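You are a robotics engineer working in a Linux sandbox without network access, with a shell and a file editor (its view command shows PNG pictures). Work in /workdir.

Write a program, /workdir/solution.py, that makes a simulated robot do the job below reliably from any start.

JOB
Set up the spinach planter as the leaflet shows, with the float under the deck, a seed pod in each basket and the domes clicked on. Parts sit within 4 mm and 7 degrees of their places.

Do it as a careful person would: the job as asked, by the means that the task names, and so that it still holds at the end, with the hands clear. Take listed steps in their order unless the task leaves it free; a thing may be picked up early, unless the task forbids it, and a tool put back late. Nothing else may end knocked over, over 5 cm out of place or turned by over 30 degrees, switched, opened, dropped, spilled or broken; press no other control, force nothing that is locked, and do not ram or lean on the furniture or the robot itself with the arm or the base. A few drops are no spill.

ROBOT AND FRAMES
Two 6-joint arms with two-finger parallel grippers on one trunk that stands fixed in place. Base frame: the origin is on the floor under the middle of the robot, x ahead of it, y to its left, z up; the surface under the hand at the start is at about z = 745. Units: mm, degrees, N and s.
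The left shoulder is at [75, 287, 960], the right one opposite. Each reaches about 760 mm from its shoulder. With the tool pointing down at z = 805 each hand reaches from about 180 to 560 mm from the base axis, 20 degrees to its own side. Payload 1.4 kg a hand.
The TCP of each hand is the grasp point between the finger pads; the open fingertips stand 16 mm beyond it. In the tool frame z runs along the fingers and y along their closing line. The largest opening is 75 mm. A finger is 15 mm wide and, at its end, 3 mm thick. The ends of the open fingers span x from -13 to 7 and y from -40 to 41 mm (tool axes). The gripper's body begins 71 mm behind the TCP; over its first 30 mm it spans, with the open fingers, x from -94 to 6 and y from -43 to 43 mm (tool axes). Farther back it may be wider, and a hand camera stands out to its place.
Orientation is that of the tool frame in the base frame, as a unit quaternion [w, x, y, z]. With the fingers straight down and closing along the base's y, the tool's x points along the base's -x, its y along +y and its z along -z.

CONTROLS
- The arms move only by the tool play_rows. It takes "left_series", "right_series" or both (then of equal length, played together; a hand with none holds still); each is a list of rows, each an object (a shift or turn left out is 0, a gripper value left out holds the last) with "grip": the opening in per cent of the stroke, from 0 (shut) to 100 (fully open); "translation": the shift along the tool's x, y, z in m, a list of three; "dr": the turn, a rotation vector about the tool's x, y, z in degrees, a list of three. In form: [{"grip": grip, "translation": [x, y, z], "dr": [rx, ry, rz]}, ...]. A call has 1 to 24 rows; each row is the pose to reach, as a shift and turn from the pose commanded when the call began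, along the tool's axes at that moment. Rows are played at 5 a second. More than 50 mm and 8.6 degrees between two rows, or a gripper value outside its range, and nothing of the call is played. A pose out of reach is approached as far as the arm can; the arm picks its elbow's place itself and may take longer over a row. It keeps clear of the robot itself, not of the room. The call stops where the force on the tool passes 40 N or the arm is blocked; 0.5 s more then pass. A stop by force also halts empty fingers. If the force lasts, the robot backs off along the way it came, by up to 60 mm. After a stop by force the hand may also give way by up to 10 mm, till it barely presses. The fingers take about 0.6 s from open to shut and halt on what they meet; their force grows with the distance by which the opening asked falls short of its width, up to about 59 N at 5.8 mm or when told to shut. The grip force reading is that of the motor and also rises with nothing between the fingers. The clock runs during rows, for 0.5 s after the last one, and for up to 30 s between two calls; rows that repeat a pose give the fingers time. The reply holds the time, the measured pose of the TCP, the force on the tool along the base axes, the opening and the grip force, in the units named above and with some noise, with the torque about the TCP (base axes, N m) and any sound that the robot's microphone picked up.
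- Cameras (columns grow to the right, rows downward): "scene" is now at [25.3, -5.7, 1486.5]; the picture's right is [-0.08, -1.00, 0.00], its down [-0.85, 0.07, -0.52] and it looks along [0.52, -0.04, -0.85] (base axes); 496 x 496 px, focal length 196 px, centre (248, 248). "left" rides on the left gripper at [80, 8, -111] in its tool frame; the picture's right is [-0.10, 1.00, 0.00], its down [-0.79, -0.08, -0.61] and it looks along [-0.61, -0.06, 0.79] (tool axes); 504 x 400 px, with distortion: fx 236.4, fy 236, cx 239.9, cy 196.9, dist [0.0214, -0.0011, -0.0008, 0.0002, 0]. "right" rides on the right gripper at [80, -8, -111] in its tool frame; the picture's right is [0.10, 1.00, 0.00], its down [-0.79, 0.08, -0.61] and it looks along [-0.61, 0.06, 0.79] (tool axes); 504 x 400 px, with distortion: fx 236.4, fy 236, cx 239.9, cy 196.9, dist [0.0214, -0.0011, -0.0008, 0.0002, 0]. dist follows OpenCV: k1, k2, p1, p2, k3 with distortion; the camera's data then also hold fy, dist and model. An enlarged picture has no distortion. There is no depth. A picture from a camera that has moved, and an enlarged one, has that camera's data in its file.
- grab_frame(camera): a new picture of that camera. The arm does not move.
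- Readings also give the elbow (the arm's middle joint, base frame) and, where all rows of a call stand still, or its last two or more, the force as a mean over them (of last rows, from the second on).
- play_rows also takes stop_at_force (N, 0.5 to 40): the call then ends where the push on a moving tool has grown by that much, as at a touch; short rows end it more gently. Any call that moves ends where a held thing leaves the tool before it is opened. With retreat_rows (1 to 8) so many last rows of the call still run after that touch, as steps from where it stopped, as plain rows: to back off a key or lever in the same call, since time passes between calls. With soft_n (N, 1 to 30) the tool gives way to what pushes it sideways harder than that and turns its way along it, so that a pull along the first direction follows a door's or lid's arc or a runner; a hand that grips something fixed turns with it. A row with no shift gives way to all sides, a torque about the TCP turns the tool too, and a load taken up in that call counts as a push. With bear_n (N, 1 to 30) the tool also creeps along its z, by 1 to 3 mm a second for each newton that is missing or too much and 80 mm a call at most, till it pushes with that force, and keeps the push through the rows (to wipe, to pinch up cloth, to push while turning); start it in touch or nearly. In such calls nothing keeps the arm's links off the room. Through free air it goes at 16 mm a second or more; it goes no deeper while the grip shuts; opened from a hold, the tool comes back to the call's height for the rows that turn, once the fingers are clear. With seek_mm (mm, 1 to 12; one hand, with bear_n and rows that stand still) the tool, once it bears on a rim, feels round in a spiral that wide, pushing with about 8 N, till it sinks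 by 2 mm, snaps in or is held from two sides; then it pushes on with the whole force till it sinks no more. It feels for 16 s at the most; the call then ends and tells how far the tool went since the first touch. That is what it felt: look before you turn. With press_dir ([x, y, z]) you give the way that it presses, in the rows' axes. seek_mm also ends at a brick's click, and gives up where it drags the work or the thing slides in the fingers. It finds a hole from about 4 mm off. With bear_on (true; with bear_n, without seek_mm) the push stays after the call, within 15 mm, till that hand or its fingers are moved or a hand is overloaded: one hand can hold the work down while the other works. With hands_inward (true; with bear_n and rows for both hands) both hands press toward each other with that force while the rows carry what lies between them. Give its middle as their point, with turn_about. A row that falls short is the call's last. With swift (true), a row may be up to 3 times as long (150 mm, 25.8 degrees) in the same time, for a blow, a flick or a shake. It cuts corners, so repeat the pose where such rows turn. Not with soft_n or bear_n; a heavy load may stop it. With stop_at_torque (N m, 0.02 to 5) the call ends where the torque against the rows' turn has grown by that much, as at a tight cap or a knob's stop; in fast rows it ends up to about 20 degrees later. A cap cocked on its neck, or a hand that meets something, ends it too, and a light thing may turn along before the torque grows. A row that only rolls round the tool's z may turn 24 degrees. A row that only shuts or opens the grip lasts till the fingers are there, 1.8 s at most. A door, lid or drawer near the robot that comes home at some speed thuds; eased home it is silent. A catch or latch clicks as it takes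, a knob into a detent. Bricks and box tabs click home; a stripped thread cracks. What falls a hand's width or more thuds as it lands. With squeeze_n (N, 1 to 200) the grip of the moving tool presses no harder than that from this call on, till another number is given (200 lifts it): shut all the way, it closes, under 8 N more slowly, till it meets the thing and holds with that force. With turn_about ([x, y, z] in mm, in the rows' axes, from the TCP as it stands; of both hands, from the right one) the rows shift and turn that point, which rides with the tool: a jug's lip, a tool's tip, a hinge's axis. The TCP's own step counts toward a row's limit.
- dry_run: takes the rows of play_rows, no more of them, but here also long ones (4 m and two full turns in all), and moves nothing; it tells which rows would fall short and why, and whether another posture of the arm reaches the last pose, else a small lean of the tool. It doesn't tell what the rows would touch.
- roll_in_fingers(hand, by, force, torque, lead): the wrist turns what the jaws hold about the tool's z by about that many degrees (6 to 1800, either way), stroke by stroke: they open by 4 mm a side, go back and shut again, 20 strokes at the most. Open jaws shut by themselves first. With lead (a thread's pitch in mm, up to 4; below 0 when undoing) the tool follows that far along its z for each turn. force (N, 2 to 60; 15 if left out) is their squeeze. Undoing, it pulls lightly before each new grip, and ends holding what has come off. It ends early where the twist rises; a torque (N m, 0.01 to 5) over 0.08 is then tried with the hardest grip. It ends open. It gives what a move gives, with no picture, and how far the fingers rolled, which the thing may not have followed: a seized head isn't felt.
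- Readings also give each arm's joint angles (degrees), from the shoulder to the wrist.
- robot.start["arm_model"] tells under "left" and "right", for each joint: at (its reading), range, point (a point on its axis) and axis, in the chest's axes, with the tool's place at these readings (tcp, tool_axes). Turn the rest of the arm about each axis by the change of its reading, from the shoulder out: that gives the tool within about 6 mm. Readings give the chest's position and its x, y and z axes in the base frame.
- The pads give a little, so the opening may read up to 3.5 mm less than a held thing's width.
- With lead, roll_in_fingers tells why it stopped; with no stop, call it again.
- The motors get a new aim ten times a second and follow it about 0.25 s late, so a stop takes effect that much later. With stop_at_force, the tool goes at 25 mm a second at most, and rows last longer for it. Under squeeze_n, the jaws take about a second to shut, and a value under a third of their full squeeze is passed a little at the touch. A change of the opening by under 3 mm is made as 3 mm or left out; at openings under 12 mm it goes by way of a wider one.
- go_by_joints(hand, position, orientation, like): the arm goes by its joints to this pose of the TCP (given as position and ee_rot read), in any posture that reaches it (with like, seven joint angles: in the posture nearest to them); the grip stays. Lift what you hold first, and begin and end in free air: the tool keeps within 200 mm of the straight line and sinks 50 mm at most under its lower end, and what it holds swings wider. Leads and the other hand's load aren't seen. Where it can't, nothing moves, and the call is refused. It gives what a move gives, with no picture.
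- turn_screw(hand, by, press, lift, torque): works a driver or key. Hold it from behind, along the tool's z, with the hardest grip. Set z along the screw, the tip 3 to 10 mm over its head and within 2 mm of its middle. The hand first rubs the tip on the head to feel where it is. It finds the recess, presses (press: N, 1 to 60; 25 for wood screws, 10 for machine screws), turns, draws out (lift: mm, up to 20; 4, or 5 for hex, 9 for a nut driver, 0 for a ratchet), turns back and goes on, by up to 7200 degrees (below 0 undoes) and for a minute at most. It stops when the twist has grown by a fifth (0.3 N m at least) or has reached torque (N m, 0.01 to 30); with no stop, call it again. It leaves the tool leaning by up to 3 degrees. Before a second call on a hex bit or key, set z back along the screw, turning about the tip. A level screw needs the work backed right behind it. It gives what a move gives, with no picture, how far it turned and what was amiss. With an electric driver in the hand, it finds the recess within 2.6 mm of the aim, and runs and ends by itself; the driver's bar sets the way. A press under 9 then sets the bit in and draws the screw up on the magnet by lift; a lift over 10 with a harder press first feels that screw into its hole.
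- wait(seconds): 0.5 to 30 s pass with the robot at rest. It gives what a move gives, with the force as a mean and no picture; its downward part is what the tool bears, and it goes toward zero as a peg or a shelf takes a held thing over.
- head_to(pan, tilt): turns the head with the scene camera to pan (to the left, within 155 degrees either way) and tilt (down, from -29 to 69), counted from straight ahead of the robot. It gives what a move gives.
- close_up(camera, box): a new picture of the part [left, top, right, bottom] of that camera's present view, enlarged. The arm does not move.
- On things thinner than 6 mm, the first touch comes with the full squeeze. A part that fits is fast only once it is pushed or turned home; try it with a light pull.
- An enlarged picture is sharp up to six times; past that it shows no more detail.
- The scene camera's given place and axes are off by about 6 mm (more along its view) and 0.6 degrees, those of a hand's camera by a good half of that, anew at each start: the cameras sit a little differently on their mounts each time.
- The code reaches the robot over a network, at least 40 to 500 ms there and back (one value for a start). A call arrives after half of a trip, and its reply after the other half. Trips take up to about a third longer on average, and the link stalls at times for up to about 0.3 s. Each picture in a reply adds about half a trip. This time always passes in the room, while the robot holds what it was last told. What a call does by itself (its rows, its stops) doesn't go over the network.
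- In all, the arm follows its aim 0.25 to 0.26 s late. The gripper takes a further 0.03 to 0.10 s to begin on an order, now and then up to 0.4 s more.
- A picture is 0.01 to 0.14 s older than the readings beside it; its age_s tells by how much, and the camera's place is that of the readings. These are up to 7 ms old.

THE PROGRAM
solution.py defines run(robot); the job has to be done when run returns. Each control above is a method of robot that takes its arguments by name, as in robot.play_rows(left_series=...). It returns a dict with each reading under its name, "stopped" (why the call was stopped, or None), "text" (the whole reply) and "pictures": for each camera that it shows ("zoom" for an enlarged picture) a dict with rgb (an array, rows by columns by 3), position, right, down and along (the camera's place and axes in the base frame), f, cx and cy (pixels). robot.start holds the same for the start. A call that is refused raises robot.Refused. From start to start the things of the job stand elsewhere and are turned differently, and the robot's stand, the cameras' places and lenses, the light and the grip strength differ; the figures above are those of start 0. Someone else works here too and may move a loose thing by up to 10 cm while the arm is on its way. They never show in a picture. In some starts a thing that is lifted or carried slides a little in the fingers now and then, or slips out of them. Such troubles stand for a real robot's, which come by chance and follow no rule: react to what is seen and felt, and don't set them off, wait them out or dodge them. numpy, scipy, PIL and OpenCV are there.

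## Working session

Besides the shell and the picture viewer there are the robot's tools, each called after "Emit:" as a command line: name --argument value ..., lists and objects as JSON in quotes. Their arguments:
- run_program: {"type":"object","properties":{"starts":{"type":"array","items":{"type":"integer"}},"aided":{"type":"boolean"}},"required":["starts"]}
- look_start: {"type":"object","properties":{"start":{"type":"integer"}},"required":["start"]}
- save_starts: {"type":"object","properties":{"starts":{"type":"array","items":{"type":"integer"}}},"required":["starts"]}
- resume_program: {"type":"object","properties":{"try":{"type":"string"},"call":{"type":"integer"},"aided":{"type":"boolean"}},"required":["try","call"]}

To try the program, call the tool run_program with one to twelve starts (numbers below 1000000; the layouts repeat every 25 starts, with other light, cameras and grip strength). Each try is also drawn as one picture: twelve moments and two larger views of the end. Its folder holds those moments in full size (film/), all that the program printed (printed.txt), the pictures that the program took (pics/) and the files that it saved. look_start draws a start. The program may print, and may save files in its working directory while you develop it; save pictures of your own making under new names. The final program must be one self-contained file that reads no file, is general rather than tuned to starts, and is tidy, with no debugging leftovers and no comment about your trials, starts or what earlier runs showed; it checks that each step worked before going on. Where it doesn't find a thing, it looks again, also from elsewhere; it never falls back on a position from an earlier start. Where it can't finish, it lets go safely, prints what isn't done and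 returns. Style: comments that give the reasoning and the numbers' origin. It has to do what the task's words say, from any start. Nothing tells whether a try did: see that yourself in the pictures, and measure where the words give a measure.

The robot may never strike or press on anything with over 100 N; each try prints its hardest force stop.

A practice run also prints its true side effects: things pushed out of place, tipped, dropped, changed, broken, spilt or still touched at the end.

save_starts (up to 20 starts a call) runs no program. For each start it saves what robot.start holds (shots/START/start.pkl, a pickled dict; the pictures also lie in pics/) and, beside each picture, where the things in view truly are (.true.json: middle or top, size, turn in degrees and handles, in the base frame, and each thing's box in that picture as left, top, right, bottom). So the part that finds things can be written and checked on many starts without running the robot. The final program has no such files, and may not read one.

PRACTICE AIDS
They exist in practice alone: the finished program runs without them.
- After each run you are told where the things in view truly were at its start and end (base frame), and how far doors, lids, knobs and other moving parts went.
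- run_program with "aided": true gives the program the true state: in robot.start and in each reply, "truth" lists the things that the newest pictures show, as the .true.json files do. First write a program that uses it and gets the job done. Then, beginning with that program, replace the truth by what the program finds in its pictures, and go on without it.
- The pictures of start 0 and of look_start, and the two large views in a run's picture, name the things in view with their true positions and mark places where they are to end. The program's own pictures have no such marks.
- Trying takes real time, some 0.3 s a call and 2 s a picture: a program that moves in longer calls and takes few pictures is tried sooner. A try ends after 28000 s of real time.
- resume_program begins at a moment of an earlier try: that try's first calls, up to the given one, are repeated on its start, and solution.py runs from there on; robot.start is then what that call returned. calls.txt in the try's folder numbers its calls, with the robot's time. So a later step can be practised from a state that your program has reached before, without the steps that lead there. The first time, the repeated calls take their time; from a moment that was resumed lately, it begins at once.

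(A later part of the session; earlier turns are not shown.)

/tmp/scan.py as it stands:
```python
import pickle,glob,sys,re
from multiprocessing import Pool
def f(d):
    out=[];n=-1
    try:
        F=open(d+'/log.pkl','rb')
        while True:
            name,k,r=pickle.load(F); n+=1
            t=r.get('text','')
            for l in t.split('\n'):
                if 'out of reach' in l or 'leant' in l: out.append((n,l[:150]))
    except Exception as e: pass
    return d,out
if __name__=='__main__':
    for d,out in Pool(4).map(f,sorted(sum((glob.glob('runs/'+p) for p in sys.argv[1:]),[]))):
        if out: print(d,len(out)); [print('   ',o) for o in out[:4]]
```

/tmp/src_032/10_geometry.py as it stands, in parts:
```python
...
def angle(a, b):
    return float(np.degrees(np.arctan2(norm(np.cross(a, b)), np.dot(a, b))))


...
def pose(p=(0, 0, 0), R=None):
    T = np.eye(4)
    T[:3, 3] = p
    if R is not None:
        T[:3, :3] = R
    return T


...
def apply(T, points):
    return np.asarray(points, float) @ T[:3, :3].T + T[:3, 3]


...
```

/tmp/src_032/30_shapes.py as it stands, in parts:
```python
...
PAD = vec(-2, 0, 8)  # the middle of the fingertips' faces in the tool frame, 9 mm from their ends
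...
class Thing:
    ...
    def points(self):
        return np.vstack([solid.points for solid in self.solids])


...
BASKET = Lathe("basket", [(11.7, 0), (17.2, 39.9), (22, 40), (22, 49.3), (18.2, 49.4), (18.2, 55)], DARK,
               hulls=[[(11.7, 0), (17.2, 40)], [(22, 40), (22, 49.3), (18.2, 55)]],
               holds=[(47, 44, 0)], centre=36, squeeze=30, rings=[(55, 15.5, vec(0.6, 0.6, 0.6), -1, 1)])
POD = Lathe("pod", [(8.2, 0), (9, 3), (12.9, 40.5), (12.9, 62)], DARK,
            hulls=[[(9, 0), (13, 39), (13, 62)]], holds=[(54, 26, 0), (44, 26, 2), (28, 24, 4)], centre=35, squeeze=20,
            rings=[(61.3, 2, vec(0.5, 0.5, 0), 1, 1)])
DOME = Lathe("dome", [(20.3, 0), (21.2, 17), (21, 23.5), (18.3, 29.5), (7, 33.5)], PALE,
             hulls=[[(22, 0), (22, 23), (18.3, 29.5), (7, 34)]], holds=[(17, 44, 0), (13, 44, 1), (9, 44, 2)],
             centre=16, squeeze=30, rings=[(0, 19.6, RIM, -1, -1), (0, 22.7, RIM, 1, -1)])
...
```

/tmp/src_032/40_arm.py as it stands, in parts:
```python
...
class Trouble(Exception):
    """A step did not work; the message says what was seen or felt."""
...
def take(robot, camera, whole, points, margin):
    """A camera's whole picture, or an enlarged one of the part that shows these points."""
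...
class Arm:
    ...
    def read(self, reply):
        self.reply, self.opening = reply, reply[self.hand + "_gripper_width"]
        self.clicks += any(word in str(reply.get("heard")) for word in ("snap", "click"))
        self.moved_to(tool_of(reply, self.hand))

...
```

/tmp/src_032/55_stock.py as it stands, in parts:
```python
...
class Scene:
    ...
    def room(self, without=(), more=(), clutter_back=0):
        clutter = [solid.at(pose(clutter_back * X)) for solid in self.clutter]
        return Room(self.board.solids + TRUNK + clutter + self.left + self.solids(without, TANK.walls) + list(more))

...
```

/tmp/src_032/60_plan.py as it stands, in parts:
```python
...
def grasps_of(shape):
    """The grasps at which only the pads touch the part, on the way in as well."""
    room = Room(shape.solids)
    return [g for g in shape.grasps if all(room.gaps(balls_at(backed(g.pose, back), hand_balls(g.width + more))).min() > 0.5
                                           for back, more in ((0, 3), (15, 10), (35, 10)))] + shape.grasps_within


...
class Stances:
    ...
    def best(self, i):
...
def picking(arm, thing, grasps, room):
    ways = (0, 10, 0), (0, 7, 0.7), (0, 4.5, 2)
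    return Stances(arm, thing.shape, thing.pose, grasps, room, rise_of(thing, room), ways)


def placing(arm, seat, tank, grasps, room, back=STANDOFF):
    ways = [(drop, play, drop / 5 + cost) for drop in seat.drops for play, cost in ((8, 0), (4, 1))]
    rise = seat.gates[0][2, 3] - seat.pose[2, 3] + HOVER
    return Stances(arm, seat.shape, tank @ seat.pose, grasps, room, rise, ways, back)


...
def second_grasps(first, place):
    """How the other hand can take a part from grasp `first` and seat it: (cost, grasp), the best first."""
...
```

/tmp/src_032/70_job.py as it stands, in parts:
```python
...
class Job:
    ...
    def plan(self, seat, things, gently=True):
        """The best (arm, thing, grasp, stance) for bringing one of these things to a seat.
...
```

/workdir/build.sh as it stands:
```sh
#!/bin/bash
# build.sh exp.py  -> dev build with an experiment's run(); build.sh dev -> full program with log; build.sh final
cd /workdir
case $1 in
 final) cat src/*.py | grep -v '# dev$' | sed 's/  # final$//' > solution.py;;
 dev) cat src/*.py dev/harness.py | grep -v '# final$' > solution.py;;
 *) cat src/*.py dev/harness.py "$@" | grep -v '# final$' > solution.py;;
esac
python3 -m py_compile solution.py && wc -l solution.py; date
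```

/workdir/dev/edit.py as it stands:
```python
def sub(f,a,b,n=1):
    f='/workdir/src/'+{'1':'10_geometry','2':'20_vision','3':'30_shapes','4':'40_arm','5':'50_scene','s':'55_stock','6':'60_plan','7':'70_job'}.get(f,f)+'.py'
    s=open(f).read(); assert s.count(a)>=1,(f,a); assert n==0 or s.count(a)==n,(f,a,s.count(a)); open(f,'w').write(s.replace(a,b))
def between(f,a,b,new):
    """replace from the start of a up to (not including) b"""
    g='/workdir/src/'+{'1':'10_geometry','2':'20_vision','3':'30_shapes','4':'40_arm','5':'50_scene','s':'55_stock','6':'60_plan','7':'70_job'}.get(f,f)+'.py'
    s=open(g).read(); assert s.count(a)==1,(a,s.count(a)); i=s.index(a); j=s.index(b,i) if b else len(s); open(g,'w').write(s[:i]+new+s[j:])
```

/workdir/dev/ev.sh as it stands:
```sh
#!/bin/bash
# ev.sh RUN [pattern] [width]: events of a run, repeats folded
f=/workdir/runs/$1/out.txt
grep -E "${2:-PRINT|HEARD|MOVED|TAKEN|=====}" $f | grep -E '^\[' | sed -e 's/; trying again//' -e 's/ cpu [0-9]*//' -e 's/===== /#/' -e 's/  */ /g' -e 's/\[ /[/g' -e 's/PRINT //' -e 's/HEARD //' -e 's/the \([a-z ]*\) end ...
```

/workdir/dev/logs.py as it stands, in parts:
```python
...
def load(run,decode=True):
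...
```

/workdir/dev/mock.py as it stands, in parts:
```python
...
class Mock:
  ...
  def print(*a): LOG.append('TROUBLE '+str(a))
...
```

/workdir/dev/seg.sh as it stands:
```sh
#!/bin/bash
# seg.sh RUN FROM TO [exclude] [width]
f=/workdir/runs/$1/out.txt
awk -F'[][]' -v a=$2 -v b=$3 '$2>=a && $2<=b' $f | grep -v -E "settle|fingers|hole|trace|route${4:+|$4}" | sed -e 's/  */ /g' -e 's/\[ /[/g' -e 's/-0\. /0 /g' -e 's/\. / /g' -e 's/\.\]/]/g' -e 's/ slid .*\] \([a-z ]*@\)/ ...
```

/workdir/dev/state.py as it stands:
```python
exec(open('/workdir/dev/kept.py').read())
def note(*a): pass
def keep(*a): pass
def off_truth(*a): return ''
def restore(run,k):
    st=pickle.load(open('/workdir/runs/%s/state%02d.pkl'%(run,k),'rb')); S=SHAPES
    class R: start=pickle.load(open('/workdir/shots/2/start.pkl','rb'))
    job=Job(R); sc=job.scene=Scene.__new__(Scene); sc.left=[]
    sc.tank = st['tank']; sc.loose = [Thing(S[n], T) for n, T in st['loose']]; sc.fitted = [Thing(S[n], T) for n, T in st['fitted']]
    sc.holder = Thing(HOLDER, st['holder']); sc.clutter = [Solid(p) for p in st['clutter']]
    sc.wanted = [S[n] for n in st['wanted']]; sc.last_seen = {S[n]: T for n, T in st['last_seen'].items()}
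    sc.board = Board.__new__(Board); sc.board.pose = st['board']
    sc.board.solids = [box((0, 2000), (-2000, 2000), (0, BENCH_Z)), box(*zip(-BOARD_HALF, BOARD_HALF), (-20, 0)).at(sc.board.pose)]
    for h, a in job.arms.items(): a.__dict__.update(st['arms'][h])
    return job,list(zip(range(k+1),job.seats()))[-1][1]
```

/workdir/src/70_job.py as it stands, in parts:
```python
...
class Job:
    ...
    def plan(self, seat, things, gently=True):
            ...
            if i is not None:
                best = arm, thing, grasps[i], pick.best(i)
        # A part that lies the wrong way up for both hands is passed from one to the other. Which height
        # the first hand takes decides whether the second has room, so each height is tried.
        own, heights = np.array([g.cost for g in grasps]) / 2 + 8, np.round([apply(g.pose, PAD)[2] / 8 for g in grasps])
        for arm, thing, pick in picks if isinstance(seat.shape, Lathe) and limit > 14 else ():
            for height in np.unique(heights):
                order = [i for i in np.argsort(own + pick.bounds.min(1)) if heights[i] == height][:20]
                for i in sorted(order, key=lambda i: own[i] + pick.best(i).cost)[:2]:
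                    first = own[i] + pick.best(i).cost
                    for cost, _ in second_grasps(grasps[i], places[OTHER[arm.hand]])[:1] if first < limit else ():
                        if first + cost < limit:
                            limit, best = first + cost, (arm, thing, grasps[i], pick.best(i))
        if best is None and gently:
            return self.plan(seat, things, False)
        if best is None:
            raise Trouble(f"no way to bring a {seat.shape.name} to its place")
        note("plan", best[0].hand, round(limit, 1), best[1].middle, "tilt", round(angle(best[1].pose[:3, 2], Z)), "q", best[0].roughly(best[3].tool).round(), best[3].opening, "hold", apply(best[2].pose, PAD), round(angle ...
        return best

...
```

Emit:
run_program --starts '[38,41,40,30,31,36]' --aided true

```text
start 38: the program ran to its end; ended at 1187 s after 649 calls; force stops 0; side effects: none; picture: runs/032_start38/film.png
truly, at the start (base frame, mm): water float middle [526.0, -292.0, 804.0], turned -179.0 degrees; planter deck middle [466.0, 20.0, 775.0], turned -90.0 degrees; net basket middle [329.0, 435.0, 772.0], turned 32.0 degrees; spinach seed pod middle [516.0, 423.0, 776.0], turned 7.0 degrees; net basket middle [301.0, 363.0, 784.0], turned 72.0 degrees; net basket middle [437.0, 280.0, 784.0], turned -127.0 degrees; spinach seed pod middle [578.0, 434.0, 776.0], turned -149.0 degrees; net basket middle [440.0, 377.0, 784.0], turned -111.0 degrees; spinach seed pod middle [542.0, 359.0, 788.0], turned -6.0 degrees; lamp post middle [566.0, -228.0, 857.0], turned -90.0 degrees; lamp post middle [566.0, -302.0, 857.0], turned -90.0 degrees; grow light bar middle [561.0, 20.0, 776.0], turned -90.0 degrees; grow dome middle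 [384.0, -231.0, 774.0], turned 3.0 degrees; grow dome middle [526.0, -403.0, 762.0], turned -170.0 degrees; grow dome middle [310.0, -389.0, 762.0], turned -100.0 degrees; grow dome middle [408.0, -377.0, 769.0], turned -17.0 degrees
truly, at the end (base frame, mm): water float middle [365.0, -94.0, 808.0], turned -119.0 degrees; planter deck middle [367.0, 20.0, 827.0], turned -90.0 degrees; net basket middle [367.0, -42.0, 822.0], turned 16.0 degrees; spinach seed pod middle [367.0, -41.0, 830.0], turned -36.0 degrees; net basket middle [367.0, 14.0, 822.0], turned 34.0 degrees; spinach seed pod middle [368.0, 128.0, 830.0], turned 106.0 degrees; net basket middle [367.0, 128.0, 822.0], turned -157.0 degrees; spinach seed pod middle [367.0, 71.0, 830.0], turned 136.0 degrees; net basket middle [367.0, 71.0, 822.0], turned -142.0 degrees; spinach seed pod middle [366.0, 14.0, 830.0], turned -50.0 degrees; lamp post middle [366.0, -144.0, 877.0], turned -59.0 degrees; lamp post middle [366.0, 184.0, 877.0], turned -30.0 degrees; grow light bar middle [366.0, 20.0, 972.0], turned -90.0 degrees; grow dome middle [367.0, -42.0, 861.0], turned 32.0 degrees; grow dome middle [367.0, 14.0, 861.0], turned -142.0 degrees; grow dome middle [367.0, 128.0, 861.0], turned -71.0 degrees
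the dome sits askew in the fingers; trying again
The planter is set up.

start 41: the program ran to its end; ended at 520 s after 305 calls; force stops 0; side effects: none; picture: runs/032_start41/film.png
truly, at the start (base frame, mm): water float middle [462.0, -288.0, 804.0], turned 110.0 degrees; planter deck middle [416.0, -30.0, 775.0], turned -90.0 degrees; net basket middle [309.0, 247.0, 784.0], turned 173.0 degrees; spinach seed pod middle [456.0, 342.0, 788.0], turned -28.0 degrees; net basket middle [338.0, 348.0, 784.0], turned 132.0 degrees; spinach seed pod middle [398.0, 226.0, 788.0], turned -97.0 degrees; net basket middle [225.0, 214.0, 772.0], turned 105.0 degrees; spinach seed pod middle [492.0, 248.0, 788.0], turned 165.0 degrees; net basket middle [593.0, 305.0, 763.0], turned -52.0 degrees; spinach seed pod middle [521.0, 372.0, 776.0], turned 58.0 degrees; lamp post middle [516.0, -278.0, 857.0], turned -90.0 degrees; lamp post middle [516.0, -352.0, 857.0], turned -90.0 degrees; grow light bar middle [511.0, -30.0, 776.0], turned -90.0 degrees; grow dome middle [495.0, -433.0, 762.0], turned -3.0 degrees; grow dome middle [294.0, -318.0, 774.0], turned -70.0 degrees; grow dome middle [377.0, -367.0, 774.0], turned -139.0 degrees
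truly, at the end (base frame, mm): water float middle [316.0, -146.0, 808.0], turned -174.0 degrees; planter deck middle [316.0, -29.0, 827.0], turned -90.0 degrees; net basket middle [316.0, -35.0, 822.0], turned 143.0 degrees; spinach seed pod middle [456.0, 342.0, 788.0], turned -28.0 degrees; net basket middle [316.0, -91.0, 822.0], turned 103.0 degrees; spinach seed pod middle [398.0, 226.0, 788.0], turned -97.0 degrees; net basket middle [315.0, 22.0, 822.0], turned 122.0 degrees; spinach seed pod middle [492.0, 248.0, 788.0], turned 165.0 degrees; net basket middle [593.0, 305.0, 763.0], turned -52.0 degrees; spinach seed pod middle [521.0, 372.0, 776.0], turned 58.0 degrees; lamp post middle [516.0, -278.0, 857.0], turned -90.0 degrees; lamp post middle [516.0, -352.0, 857.0], turned -90.0 degrees; grow light bar middle [511.0, -30.0, 776.0], turned -90.0 degrees; grow dome middle [495.0, -433.0, 762.0], turned -3.0 degrees; grow dome middle [294.0, -318.0, 774.0], turned -70.0 degrees; grow dome middle [377.0, -367.0, 774.0], turned -139.0 degrees
n
no way to bring a basket to its place; trying again
no way to bring a basket to its place; trying again
no way to bring a basket to its place; trying again
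no way to bring a basket to its place; trying again
no way to bring a basket to its place; trying again
no way to bring a basket to its place; trying again
no way to bring a basket to its place; trying again
no way to bring a basket to its place; trying again
no way to bring a basket to its place; trying again
Giving up: a basket is still not in its place.
Not done: pod, dome, pod, dome, pod, dome, basket, pod, dome, post, post, light bar

start 40: the program ran to its end; ended at 1145 s after 610 calls; force stops 0; side effects: none; picture: runs/032_start40/film.png
truly, at the start (base frame, mm): water float middle [470.0, -383.0, 804.0], turned 106.0 degrees; planter deck middle [516.0, -130.0, 775.0], turned -90.0 degrees; net basket middle [358.0, 111.0, 784.0], turned 9.0 degrees; spinach seed pod middle [448.0, 101.0, 788.0], turned -13.0 degrees; net basket middle [364.0, 278.0, 762.0], turned -178.0 degrees; spinach seed pod middle [416.0, 185.0, 788.0], turned -63.0 degrees; net basket middle [540.0, 291.0, 772.0], turned -99.0 degrees; spinach seed pod middle [548.0, 236.0, 788.0], turned -2.0 degrees; net basket middle [684.0, 216.0, 772.0], turned 72.0 degrees; spinach seed pod middle [682.0, 139.0, 776.0], turned -112.0 degrees; lamp post middle [616.0, -378.0, 857.0], turned -90.0 degrees; lamp post middle [616.0, -452.0, 857.0], turned -90.0 degrees; grow light bar middle [611.0, -130.0, 776.0], turned -90.0 degrees; grow dome middle [371.0, -527.0, 769.0], turned 167.0 degrees; grow dome middle [563.0, -389.0, 774.0], turned -36.0 degrees; grow dome middle [535.0, -494.0, 774.0], turned -103.0 degrees
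truly, at the end (base frame, mm): water float middle [416.0, -245.0, 808.0], turned 135.0 degrees; planter deck middle [415.0, -129.0, 827.0], turned -90.0 degrees; net basket middle [415.0, -189.0, 822.0], turned -102.0 degrees; spinach seed pod middle [414.0, -190.0, 830.0], turned 27.0 degrees; net basket middle [415.0, -78.0, 822.0], turned 28.0 degrees; spinach seed pod middle [415.0, -77.0, 830.0], turned 13.0 degrees; net basket middle [415.0, -134.0, 822.0], turned -118.0 degrees; spinach seed pod middle [414.0, -134.0, 830.0], turned -2.0 degrees; net basket middle [415.0, -22.0, 822.0], turned -4.0 degrees; spinach seed pod middle [416.0, -23.0, 830.0], turned 154.0 degrees; lamp post middle [416.0, 34.0, 877.0], turned -27.0 degrees; lamp post middle [416.0, -294.0, 877.0], turned -54.0 degrees; grow light bar middle [417.0, -130.0, 972.0], turned -90.0 degrees; grow dome middle [415.0, -134.0, 861.0], turned -163.0 degrees; grow dome middle [415.0, -189.0, 861.0], turned 36.0 degrees; grow dome middle [415.0, -78.0, 861.0], turned -44.0 degrees
The planter is set up.

start 30: the program ran to its end; ended at 1200 s after 693 calls; force stops 0; side effects: none; picture: runs/032_start30/film.png
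truly, at the start (base frame, mm): water float middle [624.0, -485.0, 792.0], turned -115.0 degrees; planter deck middle [516.0, -80.0, 775.0], turned -90.0 degrees; net basket middle [329.0, 145.0, 772.0], turned -122.0 degrees; spinach seed pod middle [649.0, 224.0, 788.0], turned 169.0 degrees; net basket middle [353.0, 319.0, 772.0], turned 137.0 degrees; spinach seed pod middle [474.0, 335.0, 757.0], turned -171.0 degrees; net basket middle [565.0, 377.0, 773.0], turned 4.0 degrees; spinach seed pod middle [456.0, 148.0, 788.0], turned 93.0 degrees; net basket middle [477.0, 204.0, 784.0], turned -53.0 degrees; spinach seed pod middle [370.0, 256.0, 788.0], turned -88.0 degrees; lamp post middle [616.0, -328.0, 857.0], turned -90.0 degrees; lamp post middle [616.0, -402.0, 857.0], turned -90.0 degrees; grow light bar middle [611.0, -80.0, 776.0], turned -90.0 degrees; grow dome middle [387.0, -484.0, 768.0], turned -176.0 degrees; grow dome middle [561.0, -497.0, 762.0], turned 27.0 degrees; grow dome middle [425.0, -361.0, 774.0], turned 156.0 degrees
truly, at the end (base frame, mm): water float middle [417.0, -195.0, 808.0], turned -42.0 degrees; planter deck middle [416.0, -80.0, 827.0], turned -90.0 degrees; net basket middle [415.0, -142.0, 822.0], turned -135.0 degrees; spinach seed pod middle [417.0, -28.0, 830.0], turned 92.0 degrees; net basket middle [417.0, -85.0, 822.0], turned 104.0 degrees; spinach seed pod middle [415.0, 28.0, 830.0], turned 161.0 degrees; net basket middle [415.0, 28.0, 822.0], turned -75.0 degrees; spinach seed pod middle [417.0, -85.0, 830.0], turned -7.0 degrees; net basket middle [416.0, -28.0, 822.0], turned -70.0 degrees; spinach seed pod middle [414.0, -142.0, 830.0], turned -76.0 degrees; lamp post middle [416.0, -244.0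, 877.0], turned -60.0 degrees; lamp post middle [416.0, 84.0, 877.0], turned -15.0 degrees; grow light bar middle [415.0, -79.0, 972.0], turned -90.0 degrees; grow dome middle [415.0, 28.0, 861.0], turned -43.0 degrees; grow dome middle [415.0, -142.0, 861.0], turned 148.0 degrees; grow dome middle [417.0, -85.0, 861.0], turned 156.0 degrees
The planter is set up.

start 31: the program ran to its end; ended at 906 s after 624 calls; force stops 0; side effects: none; picture: runs/032_start31/film.png
truly, at the start (base frame, mm): water float middle [357.0, -180.0, 804.0], turned -68.0 degrees; planter deck middle [466.0, 70.0, 775.0], turned -90.0 degrees; net basket middle [288.0, 473.0, 772.0], turned -35.0 degrees; spinach seed pod middle [496.0, 352.0, 788.0], turned -27.0 degrees; net basket middle [273.0, 389.0, 772.0], turned -48.0 degrees; spinach seed pod middle [531.0, 490.0, 776.0], turned 12.0 degrees; net basket middle [647.0, 367.0, 762.0], turned 78.0 degrees; spinach seed pod middle [546.0, 404.0, 788.0], turned 58.0 degrees; net basket middle [373.0, 302.0, 784.0], turned 96.0 degrees; spinach seed pod middle [494.0, 413.0, 788.0], turned 176.0 degrees; lamp post middle [566.0, -178.0, 857.0], turned -90.0 degrees; lamp post middle [566.0, -252.0, 857.0], turned -90.0 degrees; grow light bar middle [561.0, 70.0, 776.0], turned -90.0 degrees; grow dome middle [295.0, -323.0, 768.0], turned -108.0 degrees; grow dome middle [431.0, -250.0, 774.0], turned 128.0 degrees; grow dome middle [537.0, -331.0, 768.0], turned 67.0 degrees
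truly, at the end (base frame, mm): water float middle [366.0, -46.0, 808.0], turned -69.0 degrees; planter deck middle [366.0, 70.0, 827.0], turned -90.0 degrees; net basket middle [366.0, 9.0, 822.0], turned -63.0 degrees; spinach seed pod middle [366.0, 178.0, 830.0], turned -9.0 degrees; net basket middle [367.0, 66.0, 822.0], turned -77.0 degrees; spinach seed pod middle [368.0, 65.0, 830.0], turned -76.0 degrees; net basket middle [366.0, 177.0, 822.0], turned 61.0 degrees; spinach seed pod middle [366.0, 122.0, 830.0], turned -16.0 degrees; net basket middle [367.0, 121.0, 822.0], turned 67.0 degrees; spinach seed pod middle [367.0, 9.0, 830.0], turned 147.0 degrees; lamp post middle [366.0, -94.0, 877.0], turned -59.0 degrees; lamp post middle [366.0, 234.0, 877.0], turned -60.0 degrees; grow light bar middle [365.0, 70.0, 972.0], turned -90.0 degrees; grow dome middle [366.0, 177.0, 861.0], turned 35.0 degrees; grow dome middle [366.0, 9.0, 861.0], turned 170.0 degrees; grow dome middle [367.0, 121.0, 861.0], turned -157.0 degrees
The planter is set up.

start 36: the program ran to its end; ended at 1220 s after 702 calls; force stops 0; side effects: none; picture: runs/032_start36/film.png
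truly, at the start (base frame, mm): planter deck middle [416.0, -130.0, 775.0], turned -90.0 degrees; net basket middle [329.0, 181.0, 784.0], turned -47.0 degrees; spinach seed pod middle [409.0, 261.0, 776.0], turned 34.0 degrees; net basket middle [543.0, 280.0, 772.0], turned 50.0 degrees; spinach seed pod middle [223.0, 142.0, 776.0], turned 53.0 degrees; net basket middle [406.0, 187.0, 784.0], turned -163.0 degrees; spinach seed pod middle [340.0, 270.0, 776.0], turned -116.0 degrees; net basket middle [284.0, 285.0, 763.0], turned 6.0 degrees; spinach seed pod middle [396.0, 92.0, 788.0], turned 20.0 degrees; lamp post middle [516.0, -378.0, 857.0], turned -90.0 degrees; lamp post middle [516.0, -452.0, 857.0], turned -90.0 degrees; grow light bar middle [511.0, -130.0, 776.0], turned -90.0 degrees; grow dome middle [453.0, -411.0, 774.0], turned 2.0 degrees; grow dome middle [301.0, -401.0, 774.0], turned -7.0 degrees; grow dome middle [362.0, -487.0, 774.0], turned 110.0 degrees; grow dome middle [542.0, -537.0, 762.0], turned 18.0 degrees
truly, at the end (base frame, mm): water float middle [316.0, -246.0, 808.0], turned -76.0 degrees; planter deck middle [316.0, -130.0, 827.0], turned -90.0 degrees; net basket middle [315.0, -191.0, 822.0], turned -31.0 degrees; spinach seed pod middle [318.0, -23.0, 830.0], turned 20.0 degrees; net basket middle [317.0, -78.0, 822.0], turned 5.0 degrees; spinach seed pod middle [317.0, -135.0, 830.0], turned 68.0 degrees; net basket middle [316.0, -134.0, 822.0], turned -176.0 degrees; spinach seed pod middle [316.0, -79.0, 830.0], turned -130.0 degrees; net basket middle [318.0, -23.0, 822.0], turned -132.0 degrees; spinach seed pod middle [314.0, -192.0, 830.0], turned 48.0 degrees; lamp post middle [316.0, 34.0, 877.0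], turned -34.0 degrees; lamp post middle [316.0, -294.0, 877.0], turned -90.0 degrees; grow light bar middle [316.0, -129.0, 972.0], turned -90.0 degrees; grow dome middle [316.0, -134.0, 861.0], turned 50.0 degrees; grow dome middle [317.0, -78.0, 861.0], turned 151.0 degrees; grow dome middle [318.0, -23.0, 861.0], turned 122.0 degrees
the float ended 11 mm above and 5 mm beside its place; trying again
The planter is set up.
```

```bash
cd /workdir; dev/ev.sh 032_start41 "" 90; dev/seg.sh 032_start41 205 235 "" 160 | tail -40
```

```text
[209] #5 basket | [213] no way to bring a basket to its place | [305] Giving up: a basket is still not in its place. | [305]  | 
[221] survey 0.93 pod@[444 350 788] t1 ERR [0.8 2.8 -0.1] t0
[221] survey 0.91 dome@[284 -312 774] t0 ERR [-1.6 1.4 -0.4] t0
[221] survey 0.88 pod@[509 381 776] t1 ERR [1.3 3.4 0 ] t0
[221] survey 0.85 dome@[485 -424 762] t0 ERR [-2.5 3.2 -0.4] t0
[221] survey 0.8 basket@[582 314 763] t75 ERR [1.7 2.9 0.3] t75
[221] PRINT no way to bring a basket to its place; trying again
[222] seated basket 0.22 0.08 18 4.7 [2.6 2.9 0 -0.3 0.5 0 ] 3.9 TRUE (([-0.7, 51.9, 65 ]), 0, 122.0)
[225] survey 0.96 dome@[367 -361 774] t0 ERR [-1.8 1.7 -0.3] t0
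[225] survey 0.95 pod@[386 233 788] t0 ERR [0.4 1.8 0 ] t0
[225] survey 0.95 dome@[310 -440 762] t0 ERR [-58.7 -77.5 -12.3] t0
[225] survey 0.94 pod@[480 255 788] t0 ERR [0.6 2 0 ] t0
[225] survey 0.92 pod@[444 350 788] t1 ERR [0.7 2.8 0 ] t0
[225] survey 0.92 dome@[284 -312 774] t0 ERR [-1.4 1.5 -0.4] t0
[225] survey 0.88 pod@[509 381 776] t1 ERR [1.3 3.4 0 ] t0
[225] survey 0.87 dome@[485 -424 762] t0 ERR [-2.5 3.1 -0.4] t0
[225] survey 0.8 basket@[582 314 763] t75 ERR [1.6 3 0.3] t75
[225] PRINT no way to bring a basket to its place; trying again
[226] seated basket 0.2 0.08 16 4.5 [2.7 2.8 0 -0.4 0.6 0 ] 3.9 TRUE (([-0.8, 51.9, 65 ]), 0, 122.0)
[229] survey 0.95 dome@[367 -361 774] t0 ERR [-1.8 1.6 -0.3] t0
[229] survey 0.95 pod@[386 233 788] t1 ERR [0.4 1.8 -0.1] t0
[229] survey 0.95 dome@[310 -440 762] t0 ERR [-58.6 -77.4 -12.3] t0
[229] survey 0.94 pod@[480 255 788] t0 ERR [0.6 2 0 ] t0
[229] survey 0.92 pod@[444 350 788] t1 ERR [0.8 2.8 0 ] t0
[229] survey 0.91 dome@[284 -313 774] t0 ERR [-1.5 1.4 -0.4] t0
[229] survey 0.87 pod@[509 381 776] t1 ERR [1.4 3.5 0 ] t0
[229] survey 0.83 dome@[485 -424 762] t0 ERR [-2.8 3.4 -0.4] t0
[229] survey 0.82 basket@[582 314 763] t75 ERR [1.7 2.9 0.3] t75
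[229] PRINT no way to bring a basket to its place; trying again
[230] seated basket 0.18 0.06 14 4.5 [2.7 2.9 0 -0.3 0.3 0 ] 3.9 TRUE (([-0.7, 51.9, 65 ]), 0, 122.0)
[233] survey 0.95 pod@[386 233 788] t1 ERR [0.5 1.9 0 ] t0
[233] survey 0.95 dome@[310 -440 762] t0 ERR [-58.7 -77.4 -12.3] t0
[233] survey 0.94 dome@[367 -361 774] t0 ERR [-1.8 1.6 -0.3] t0
[233] survey 0.93 pod@[480 255 788] t0 ERR [0.6 2 0 ] t0
[233] survey 0.93 pod@[444 350 788] t1 ERR [0.8 2.8 -0.1] t0
[233] survey 0.92 dome@[284 -313 774] t0 ERR [-1.6 1.4 -0.4] t0
[233] survey 0.88 pod@[509 381 776] t1 ERR [1.4 3.5 -0.1] t0
[233] survey 0.84 dome@[485 -424 762] t0 ERR [-2.5 3.2 -0.4] t0
[233] survey 0.8 basket@[582 314 763] t75 ERR [1.7 3 0.3] t75
[233] PRINT no way to bring a basket to its place; trying again
[234] seated basket 0.22 0.08 18 4.6 [2.5 2.9 0 -0.5 0.8 0 ] 3.8 TRUE (([-0.8, 51.9, 65 ]), 0, 122.0)
```

View /workdir/runs/032_start41/film.png

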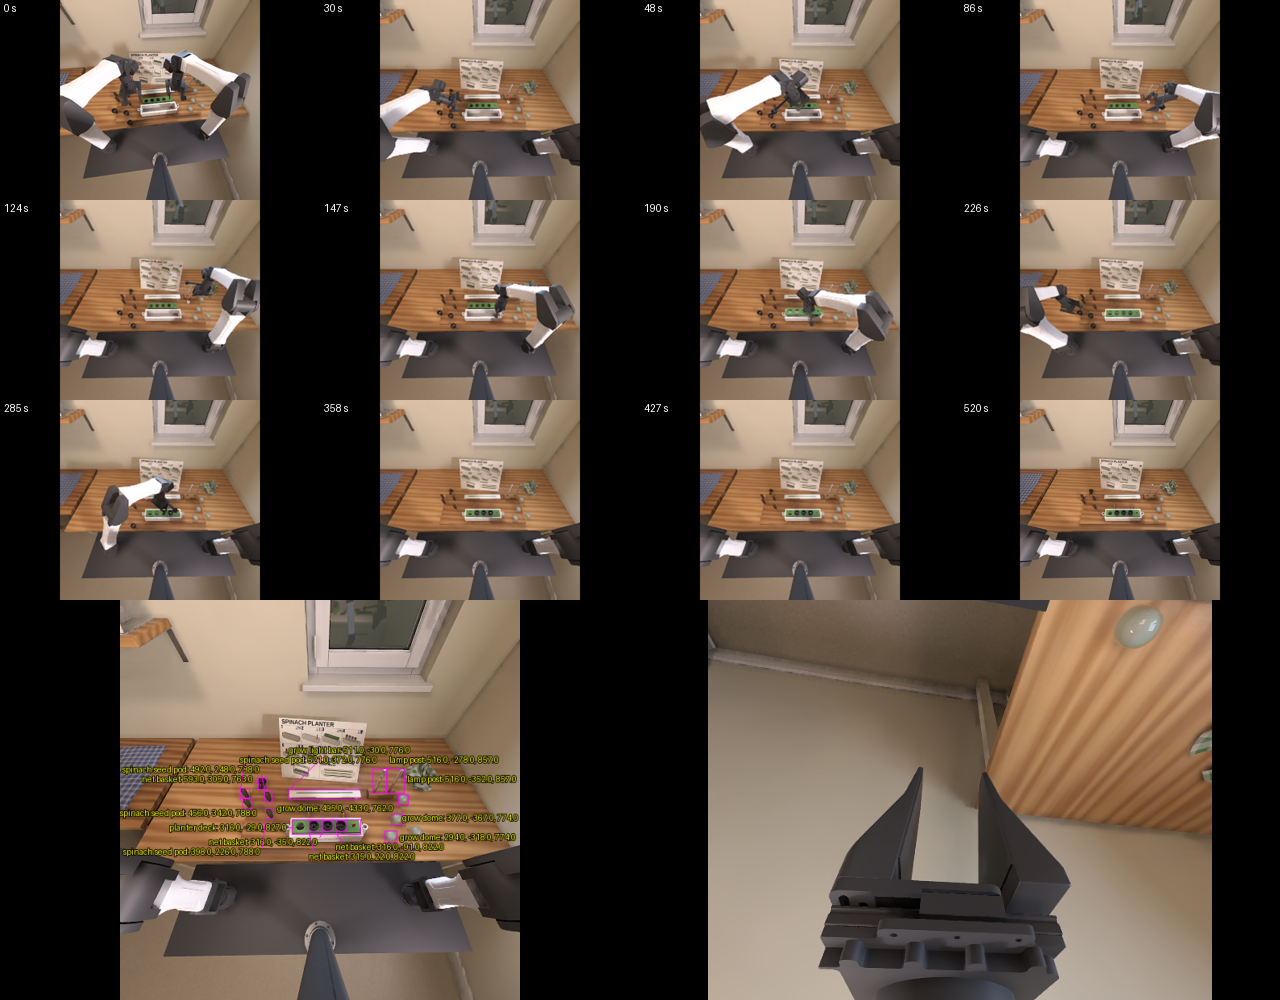

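```bash
cd /workdir; grep -n "class Lathe" -A62 src/30_shapes.py | cut -d- -f2- | head -120; cat > /tmp/t2.py <<'EOF'
exec(open('/workdir/dev/state.py').read())
np.set_printoptions(precision=0,suppress=True,linewidth=200)
def note(*a): print(*a)
job,seat=restore('032_start41',5); sc=job.scene
L=load('032_start41',False); st=pickle.load(open('/workdir/runs/032_start41/state05.pkl','rb'))
for t in sc.loose: print(t.shape.name,t.middle,t.pose[:3,2]*100)
print(sc.board.pose[:3,3],[ (c.points.min(0),c.points.max(0)) for c in sc.clutter])
b=[t for t in sc.loose if t.shape is BASKET][0]
G=grasps_of(BASKET); arm=job.arms['left']
for gently in (1,0):
    small = [] if gently else [thing for thing in sc.loose if thing.shape in (BASKET, POD, DOME)]
    pk=picking(arm,b,G,sc.room(small+[b],clutter_back=0 if gently else 20))
    place=placing(job.arms['right'],seat,sc.tank,G,sc.room()); pl=placing(arm,seat,sc.tank,G,sc.room())
    for i,g in enumerate(G):
        if np.isfinite(pk.best(i).cost): print(gently,i,apply(g.pose,PAD),round(angle(g.pose[:3,2],-Z)),round(pk.best(i).cost,1),pl.best(i).cost,len(second_grasps(g,place)))
print(len(G), [ (round(angle(g.pose[:3,2],-Z)),round(apply(g.pose,PAD)[2])) for i,g in enumerate(G) if np.isfinite(place.best(i).cost)])
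EOF
python3 /tmp/t2.py 2>&1 | cut -c1-400
```

```text
161:class Lathe(Shape):
    """A round part: a profile of (radius, height) from the bottom up, and the tone of each stretch.

    hulls are profiles of convex pieces that enclose it. holds lists where on its axis the fingers
    may take it, as (height, width, cost). rings are circles on an end face, seen from that end only.
    """
    mass, spins, ends = 0.0, range(0, 360, 15), np.zeros((1, 3))

    def __init__(self, name, profile, tones, hulls, holds, centre, squeeze, rings=()):
        self.name, self.rings, self.squeeze, self.middle = name, rings, squeeze, centre * Z
        self.r, self.z = np.array(profile, float).T
        self.tones = np.broadcast_to(tones, (len(profile) - 1, 3))
        self.height, self.radius = self.z[-1], self.r.max()
        self.solids = [cone(hull) for hull in hulls]
        levels = np.union1d(self.z, np.arange(0, self.height, 5))
        self.skin = np.vstack([circle((0, 0, z), np.interp(z, self.z, self.r), ANY, n=24)[:, :3] for z in levels])
        self.balls = np.vstack([self.ring_of_balls(z) for z in np.linspace(4, self.height - 4, int(self.height / 7))])
        self.grasps = [grasp_at(height * Z, tool_axes(0, lean), width, cost + (pad - 8) / 3, PAD + (pad - 8) * Z)
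                       for height, width, cost in holds for lean in range(-180, 180, 10) for pad in (8, 11)]
        self.circles = [np.vstack([circle((0, 0, z), r, self.tones[min(i, len(self.tones) - 1)],
                                          n=max(12, int(2.4 * r))) for i, (r, z) in enumerate(profile)])]

    def ring_of_balls(self, z):
        r = np.interp(z, self.z, self.r)
        centres = circle((0, 0, z), r - 6, ANY, n=8)[:, :3] if r > 9 else [z * Z]
        return np.column_stack([centres, np.full(len(centres), 6 if r > 9 else r)])

    def outline(self, eye):
        """The silhouette: of the profile's circles and of the lines where the sight grazes its cones."""
        rows, far, towards = list(self.circles), max(np.hypot(eye[0], eye[1]), 1e-6), np.arctan2(eye[1], eye[0])
        for r0, z0, r1, z1, tone in zip(self.r, self.z, self.r[1:], self.z[1:], self.tones):
            slope = (r1 - r0) / max(z1 - z0, 1e-6)
            c = (r0 + slope * (eye[2] - z0)) / far
            if z1 - z0 > 3 and abs(c) < 1:
                for a in (towards - np.arccos(c), towards + np.arccos(c)):
                    out = vec(np.cos(a), np.sin(a), 0)
                    rows.append(line(r0 * out + z0 * Z, r1 * out + z1 * Z, out, tone, max(2.5, (z1 - z0) / 24)))
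        rows = np.vstack(rows)
        across = np.cross(rows[:, :3] - eye, rows[:, 3:6])
        across *= 0.25 / np.maximum(np.linalg.norm(across, axis=1, keepdims=True), 1e-9)
        ahead, behind = self.covers(eye, rows[:, :3] + across), self.covers(eye, rows[:, :3] - across)
        rows[:, 6:9] = np.where(ahead[:, None], -across, across) * 4
        rows, rings = rows[ahead != behind], []
        for z, radius, tone, side, up in self.rings:
            if (eye[2] - z) * up > 0.4 * far:
                rings.append(circle((0, 0, z), radius, tone, side, n=max(8, int(1.6 * radius)), weight=0.7))
                rows = rows[(abs(np.hypot(rows[:, 0], rows[:, 1]) - radius) > 2) | (abs(rows[:, 2] - z) > 14)]
        return np.vstack([rows] + rings)

    def covers(self, eye, points):
        """Which of the sight lines through these points pass through the part."""
        d = points - eye
        d[:, 2] = np.where(abs(d[:, 2]) < 1e-3, 1e-3, d[:, 2])
        rate = d[:, :2] / d[:, 2:]
        foot = eye[:2] - rate * eye[2]
        slope = np.diff(self.r) / np.maximum(np.diff(self.z), 1e-6)
        r0 = self.r[:-1] - slope * self.z[:-1]
        # Along a sight line, (distance from the axis)^2 - radius^2 is a parabola in the height.
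        a = (rate ** 2).sum(1, keepdims=True) - slope ** 2
        b = (rate * foot).sum(1, keepdims=True) - slope * r0
        c = (foot ** 2).sum(1, keepdims=True) - r0 ** 2
        lowest = np.clip(-b / np.where(abs(a) < 1e-12, 1e-12, a), self.z[:-1], self.z[1:])
        return np.any([(a * z + 2 * b) * z + c < 0 for z in (lowest, self.z[:-1], self.z[1:])], axis=(0, 2))
light bar [501. -24. 788.] [ -0.  -0. 100.]
post [ 507. -346.  857.] [  0.   0. 100.]
post [ 506. -272.  857.] [  0.   0. 100.]
pod [386. 233. 792.] [ -0.  -1. 100.]
dome [ 310. -440.  761.] [ -0.  -0. 100.]
dome [ 367. -361.  773.] [  0.   0. 100.]
pod [480. 255. 792.] [ -0.  -1. 100.]
dome [ 284. -312.  773.] [ -0.  -0. 100.]
pod [444. 350. 792.] [  0.  -1. 100.]
pod [509. 381. 780.] [ -0.  -1. 100.]
dome [ 485. -424.  761.] [  0.   0. 100.]
basket [590. 314. 765.] [97. -3. 26.]
[396. -23. 757.] [(array([947., 387., 745.]), array([1079., 1160.,  785.])), (array([636., 162., 745.]), array([1080.,  313., 1095.])), (array([481., 971., 745.]), array([ 911., 1160., 1095.])), (array([ 603., -328.,  745.]), array([1001.,  189., 1095.])), (array([ 574., -669.,  745.]), array([ 772., -485.,  785.])), (array([  283., -1038.,   745.]), array([ 576., -848., 1095.]))]
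1 54 [ 0.  0. 47.] 90 1.3 inf 0
1 55 [-3.  0. 47.] 90 1.3 inf 0
1 56 [ 0.  0. 47.] 100 1.4 inf 0
1 57 [-3.  0. 46.] 100 1.2 inf 0
1 58 [ 0.  0. 47.] 110 3.7 inf 4
1 59 [-3.  0. 46.] 110 2.7 inf 4
1 60 [ 0.  0. 47.] 120 3.9 inf 20
1 61 [-3.  0. 46.] 120 3.1 inf 26
0 54 [ 0.  0. 47.] 90 1.3 inf 0
0 55 [-3.  0. 47.] 90 1.3 inf 0
0 56 [ 0.  0. 47.] 100 1.2 inf 0
0 57 [-3.  0. 46.] 100 1.2 inf 0
0 58 [ 0.  0. 47.] 110 1.5 inf 4
0 59 [-3.  0. 46.] 110 1.5 inf 4
0 60 [ 0.  0. 47.] 120 1.8 inf 20
0 61 [-3.  0. 46.] 120 1.8 inf 26
72 [(30, 50), (20, 47), (20, 50), (10, 47), (10, 50), (0, 47), (0, 50), (10, 47), (10, 50), (20, 47), (20, 50), (30, 47), (30, 50), (40, 47), (40, 49), (50, 47), (50, 49), (60, 47), (60, 48), (70, 47), (70, 48)]
```

```bash
cd /workdir; cat > /tmp/e.py <<'EOF'
exec(open('/workdir/dev/edit.py').read())
sub('7','''key=lambda i: own[i] + pick.best(i).cost)[:2]:''','''key=lambda i: own[i] + pick.best(i).cost)[:2 if best else 12]:''')
sub('7','''        if best is None:
            raise Trouble(f"no way to bring''','''        # Failing that, any grasp will do: the part is then set down where it is easier to take.
        for arm, thing, pick in picks if isinstance(seat.shape, Lathe) and best is None else ():
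            for i in np.argsort(own + pick.bounds.min(1))[:60]:
                if own[i] + pick.best(i).cost < limit:
                    limit, best = own[i] + pick.best(i).cost, (arm, thing, grasps[i], pick.best(i))
        if best is None:
            raise Trouble(f"no way to bring''')
EOF
python3 /tmp/e.py; cat > /tmp/t2.py <<'EOF'
exec(open('/workdir/dev/state.py').read())
import time
np.set_printoptions(precision=0,suppress=True,linewidth=200)
def note(*a): print(*a)
job,seat=restore('032_start41',5); sc=job.scene
b=[t for t in sc.loose if t.shape is BASKET][0]
t=time.time(); job.plan(seat,[b]); print(time.time()-t)
EOF
python3 /tmp/t2.py; for r in 38 40 30 31 36; do dev/ev.sh 032_start$r "PRINT|MOVED|TAKEN|SLIDE" 70; done; python3 /tmp/scan.py '032_*'
```

```text
plan left 17.3 [590. 314. 765.] tilt 75 q [ -5.  47.  99. -13. -16.   8.] 64 hold [-3.  0. 46.] 120
4.390992879867554
[66] slid [-0.7 1.1 1.9] t0 | [162] slid [0.5 0.8 -0.4] t5 | [321] slid [-0.5 1. 1.5] t62 | [363] the dome sits askew | [437] SLIDE dome [-70.2 28. -17.5] [367.0, 127.0, 861.0] 0 | [438] SLIDE dome [2.2 -0.4 -16.8] [367.0, 127.0, 861.0] 0 | [442] SLIDE dome [-0.6 2.4 -10.9] [367.0, 127.0, 861.0] 0 | [445] SLIDE dome [0.3 0.7 -7.5] [367.0, 127.0, 861.0] 0 | [649] The planter is set up. | 
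[257] SLIDE pod [-3.1 1. 3.2] [518.0, -192.0, 899.0] 1 | [561] slid [-1.7 -3.3 0.4] t1 | [594] slid [-0.4 -0.5 4.9] t1 | [610] The planter is set up. | 
[193] SLIDE basket [-2.6 -0.9 -4.1] [337.0, -84.0, 885.0] 1 | [221] SLIDE basket [-3.9 -0.2 -2.9] [417.0, 19.0, 885.0] 0 | [249] SLIDE basket [-3.3 0.6 -4.7] [575.0, -10.0, 953.0] 103 | [296] SLIDE pod [-1.3 3.9 -3.6] [414.0, -141.0, 925.0] 1 | [297] slid [-1.3 -0.2 0.8] t1 | [328] SLIDE pod [-1.7 4. -1.8] [415.0, -84.0, 925.0] 1 | [392] slid [-2.4 0.6 0.3] t1 | [467] SLIDE dome [-60.5 46.6 -13.9] [415.0, 28.0, 861.0] 0 | [468] SLIDE dome [2. -1.3 -14.8] [415.0, 28.0, 861.0] 0 | [473] SLIDE dome [-1.2 -2.5 3.7] [415.0, 28.0, 861.0] 0 | [475] SLIDE dome [3.4 1.6 -11.8] [415.0, 28.0, 861.0] 0 | [478] SLIDE dome [0.2 0.8 -5.1] [415.0, 28.0, 861.0] 0 | [693] The planter is set up. | 
[464] SLIDE dome [-35.1 -81.5 10.1] [367.0, 121.0, 861.0] 0 | [465] SLIDE dome [-3.8 1.4 -11.7] [367.0, 121.0, 861.0] 0 | [467] SLIDE dome [-3. 1.7 -3.1] [367.0, 121.0, 861.0] 0 | [469] SLIDE dome [-2.3 -2.5 -10.6] [367.0, 121.0, 861.0] 0 | [473] SLIDE dome [2.3 0.8 5. ] [367.0, 121.0, 861.0] 0 | [477] SLIDE dome [-1.1 0.5 -7.1] [367.0, 121.0, 861.0] 0 | [624] The planter is set up. | 
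[68] SLIDE float [-0.3 -4.6 -1.7] [450.0, -348.0, 862.0] 59 | [99] float +11/5 | [506] SLIDE dome [-2.8 -1.3 3.6] [395.0, -136.0, 896.0] 1 | [560] SLIDE dome [-45.1 -24.8 -3.9] [316.0, -134.0, 861.0] 0 | [561] SLIDE dome [-3.5 1.4 -19.8] [316.0, -134.0, 861.0] 0 | [567] SLIDE dome [-7.5 0.8 -12.8] [316.0, -134.0, 861.0] 0 | [570] SLIDE dome [-2.6 -0.3 -7.2] [316.0, -134.0, 861.0] 0 | [702] The planter is set up. | 
```

```bash
cd /workdir; ./build.sh dev; rm -rf /tmp/src_033; cp -r src /tmp/src_033; df -h /workdir | tail -1; du -sh runs
```

```text
2636 solution.py
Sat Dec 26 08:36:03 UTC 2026
/dev/vda        252G   12G   71G  14% /
8.8G	runs
```

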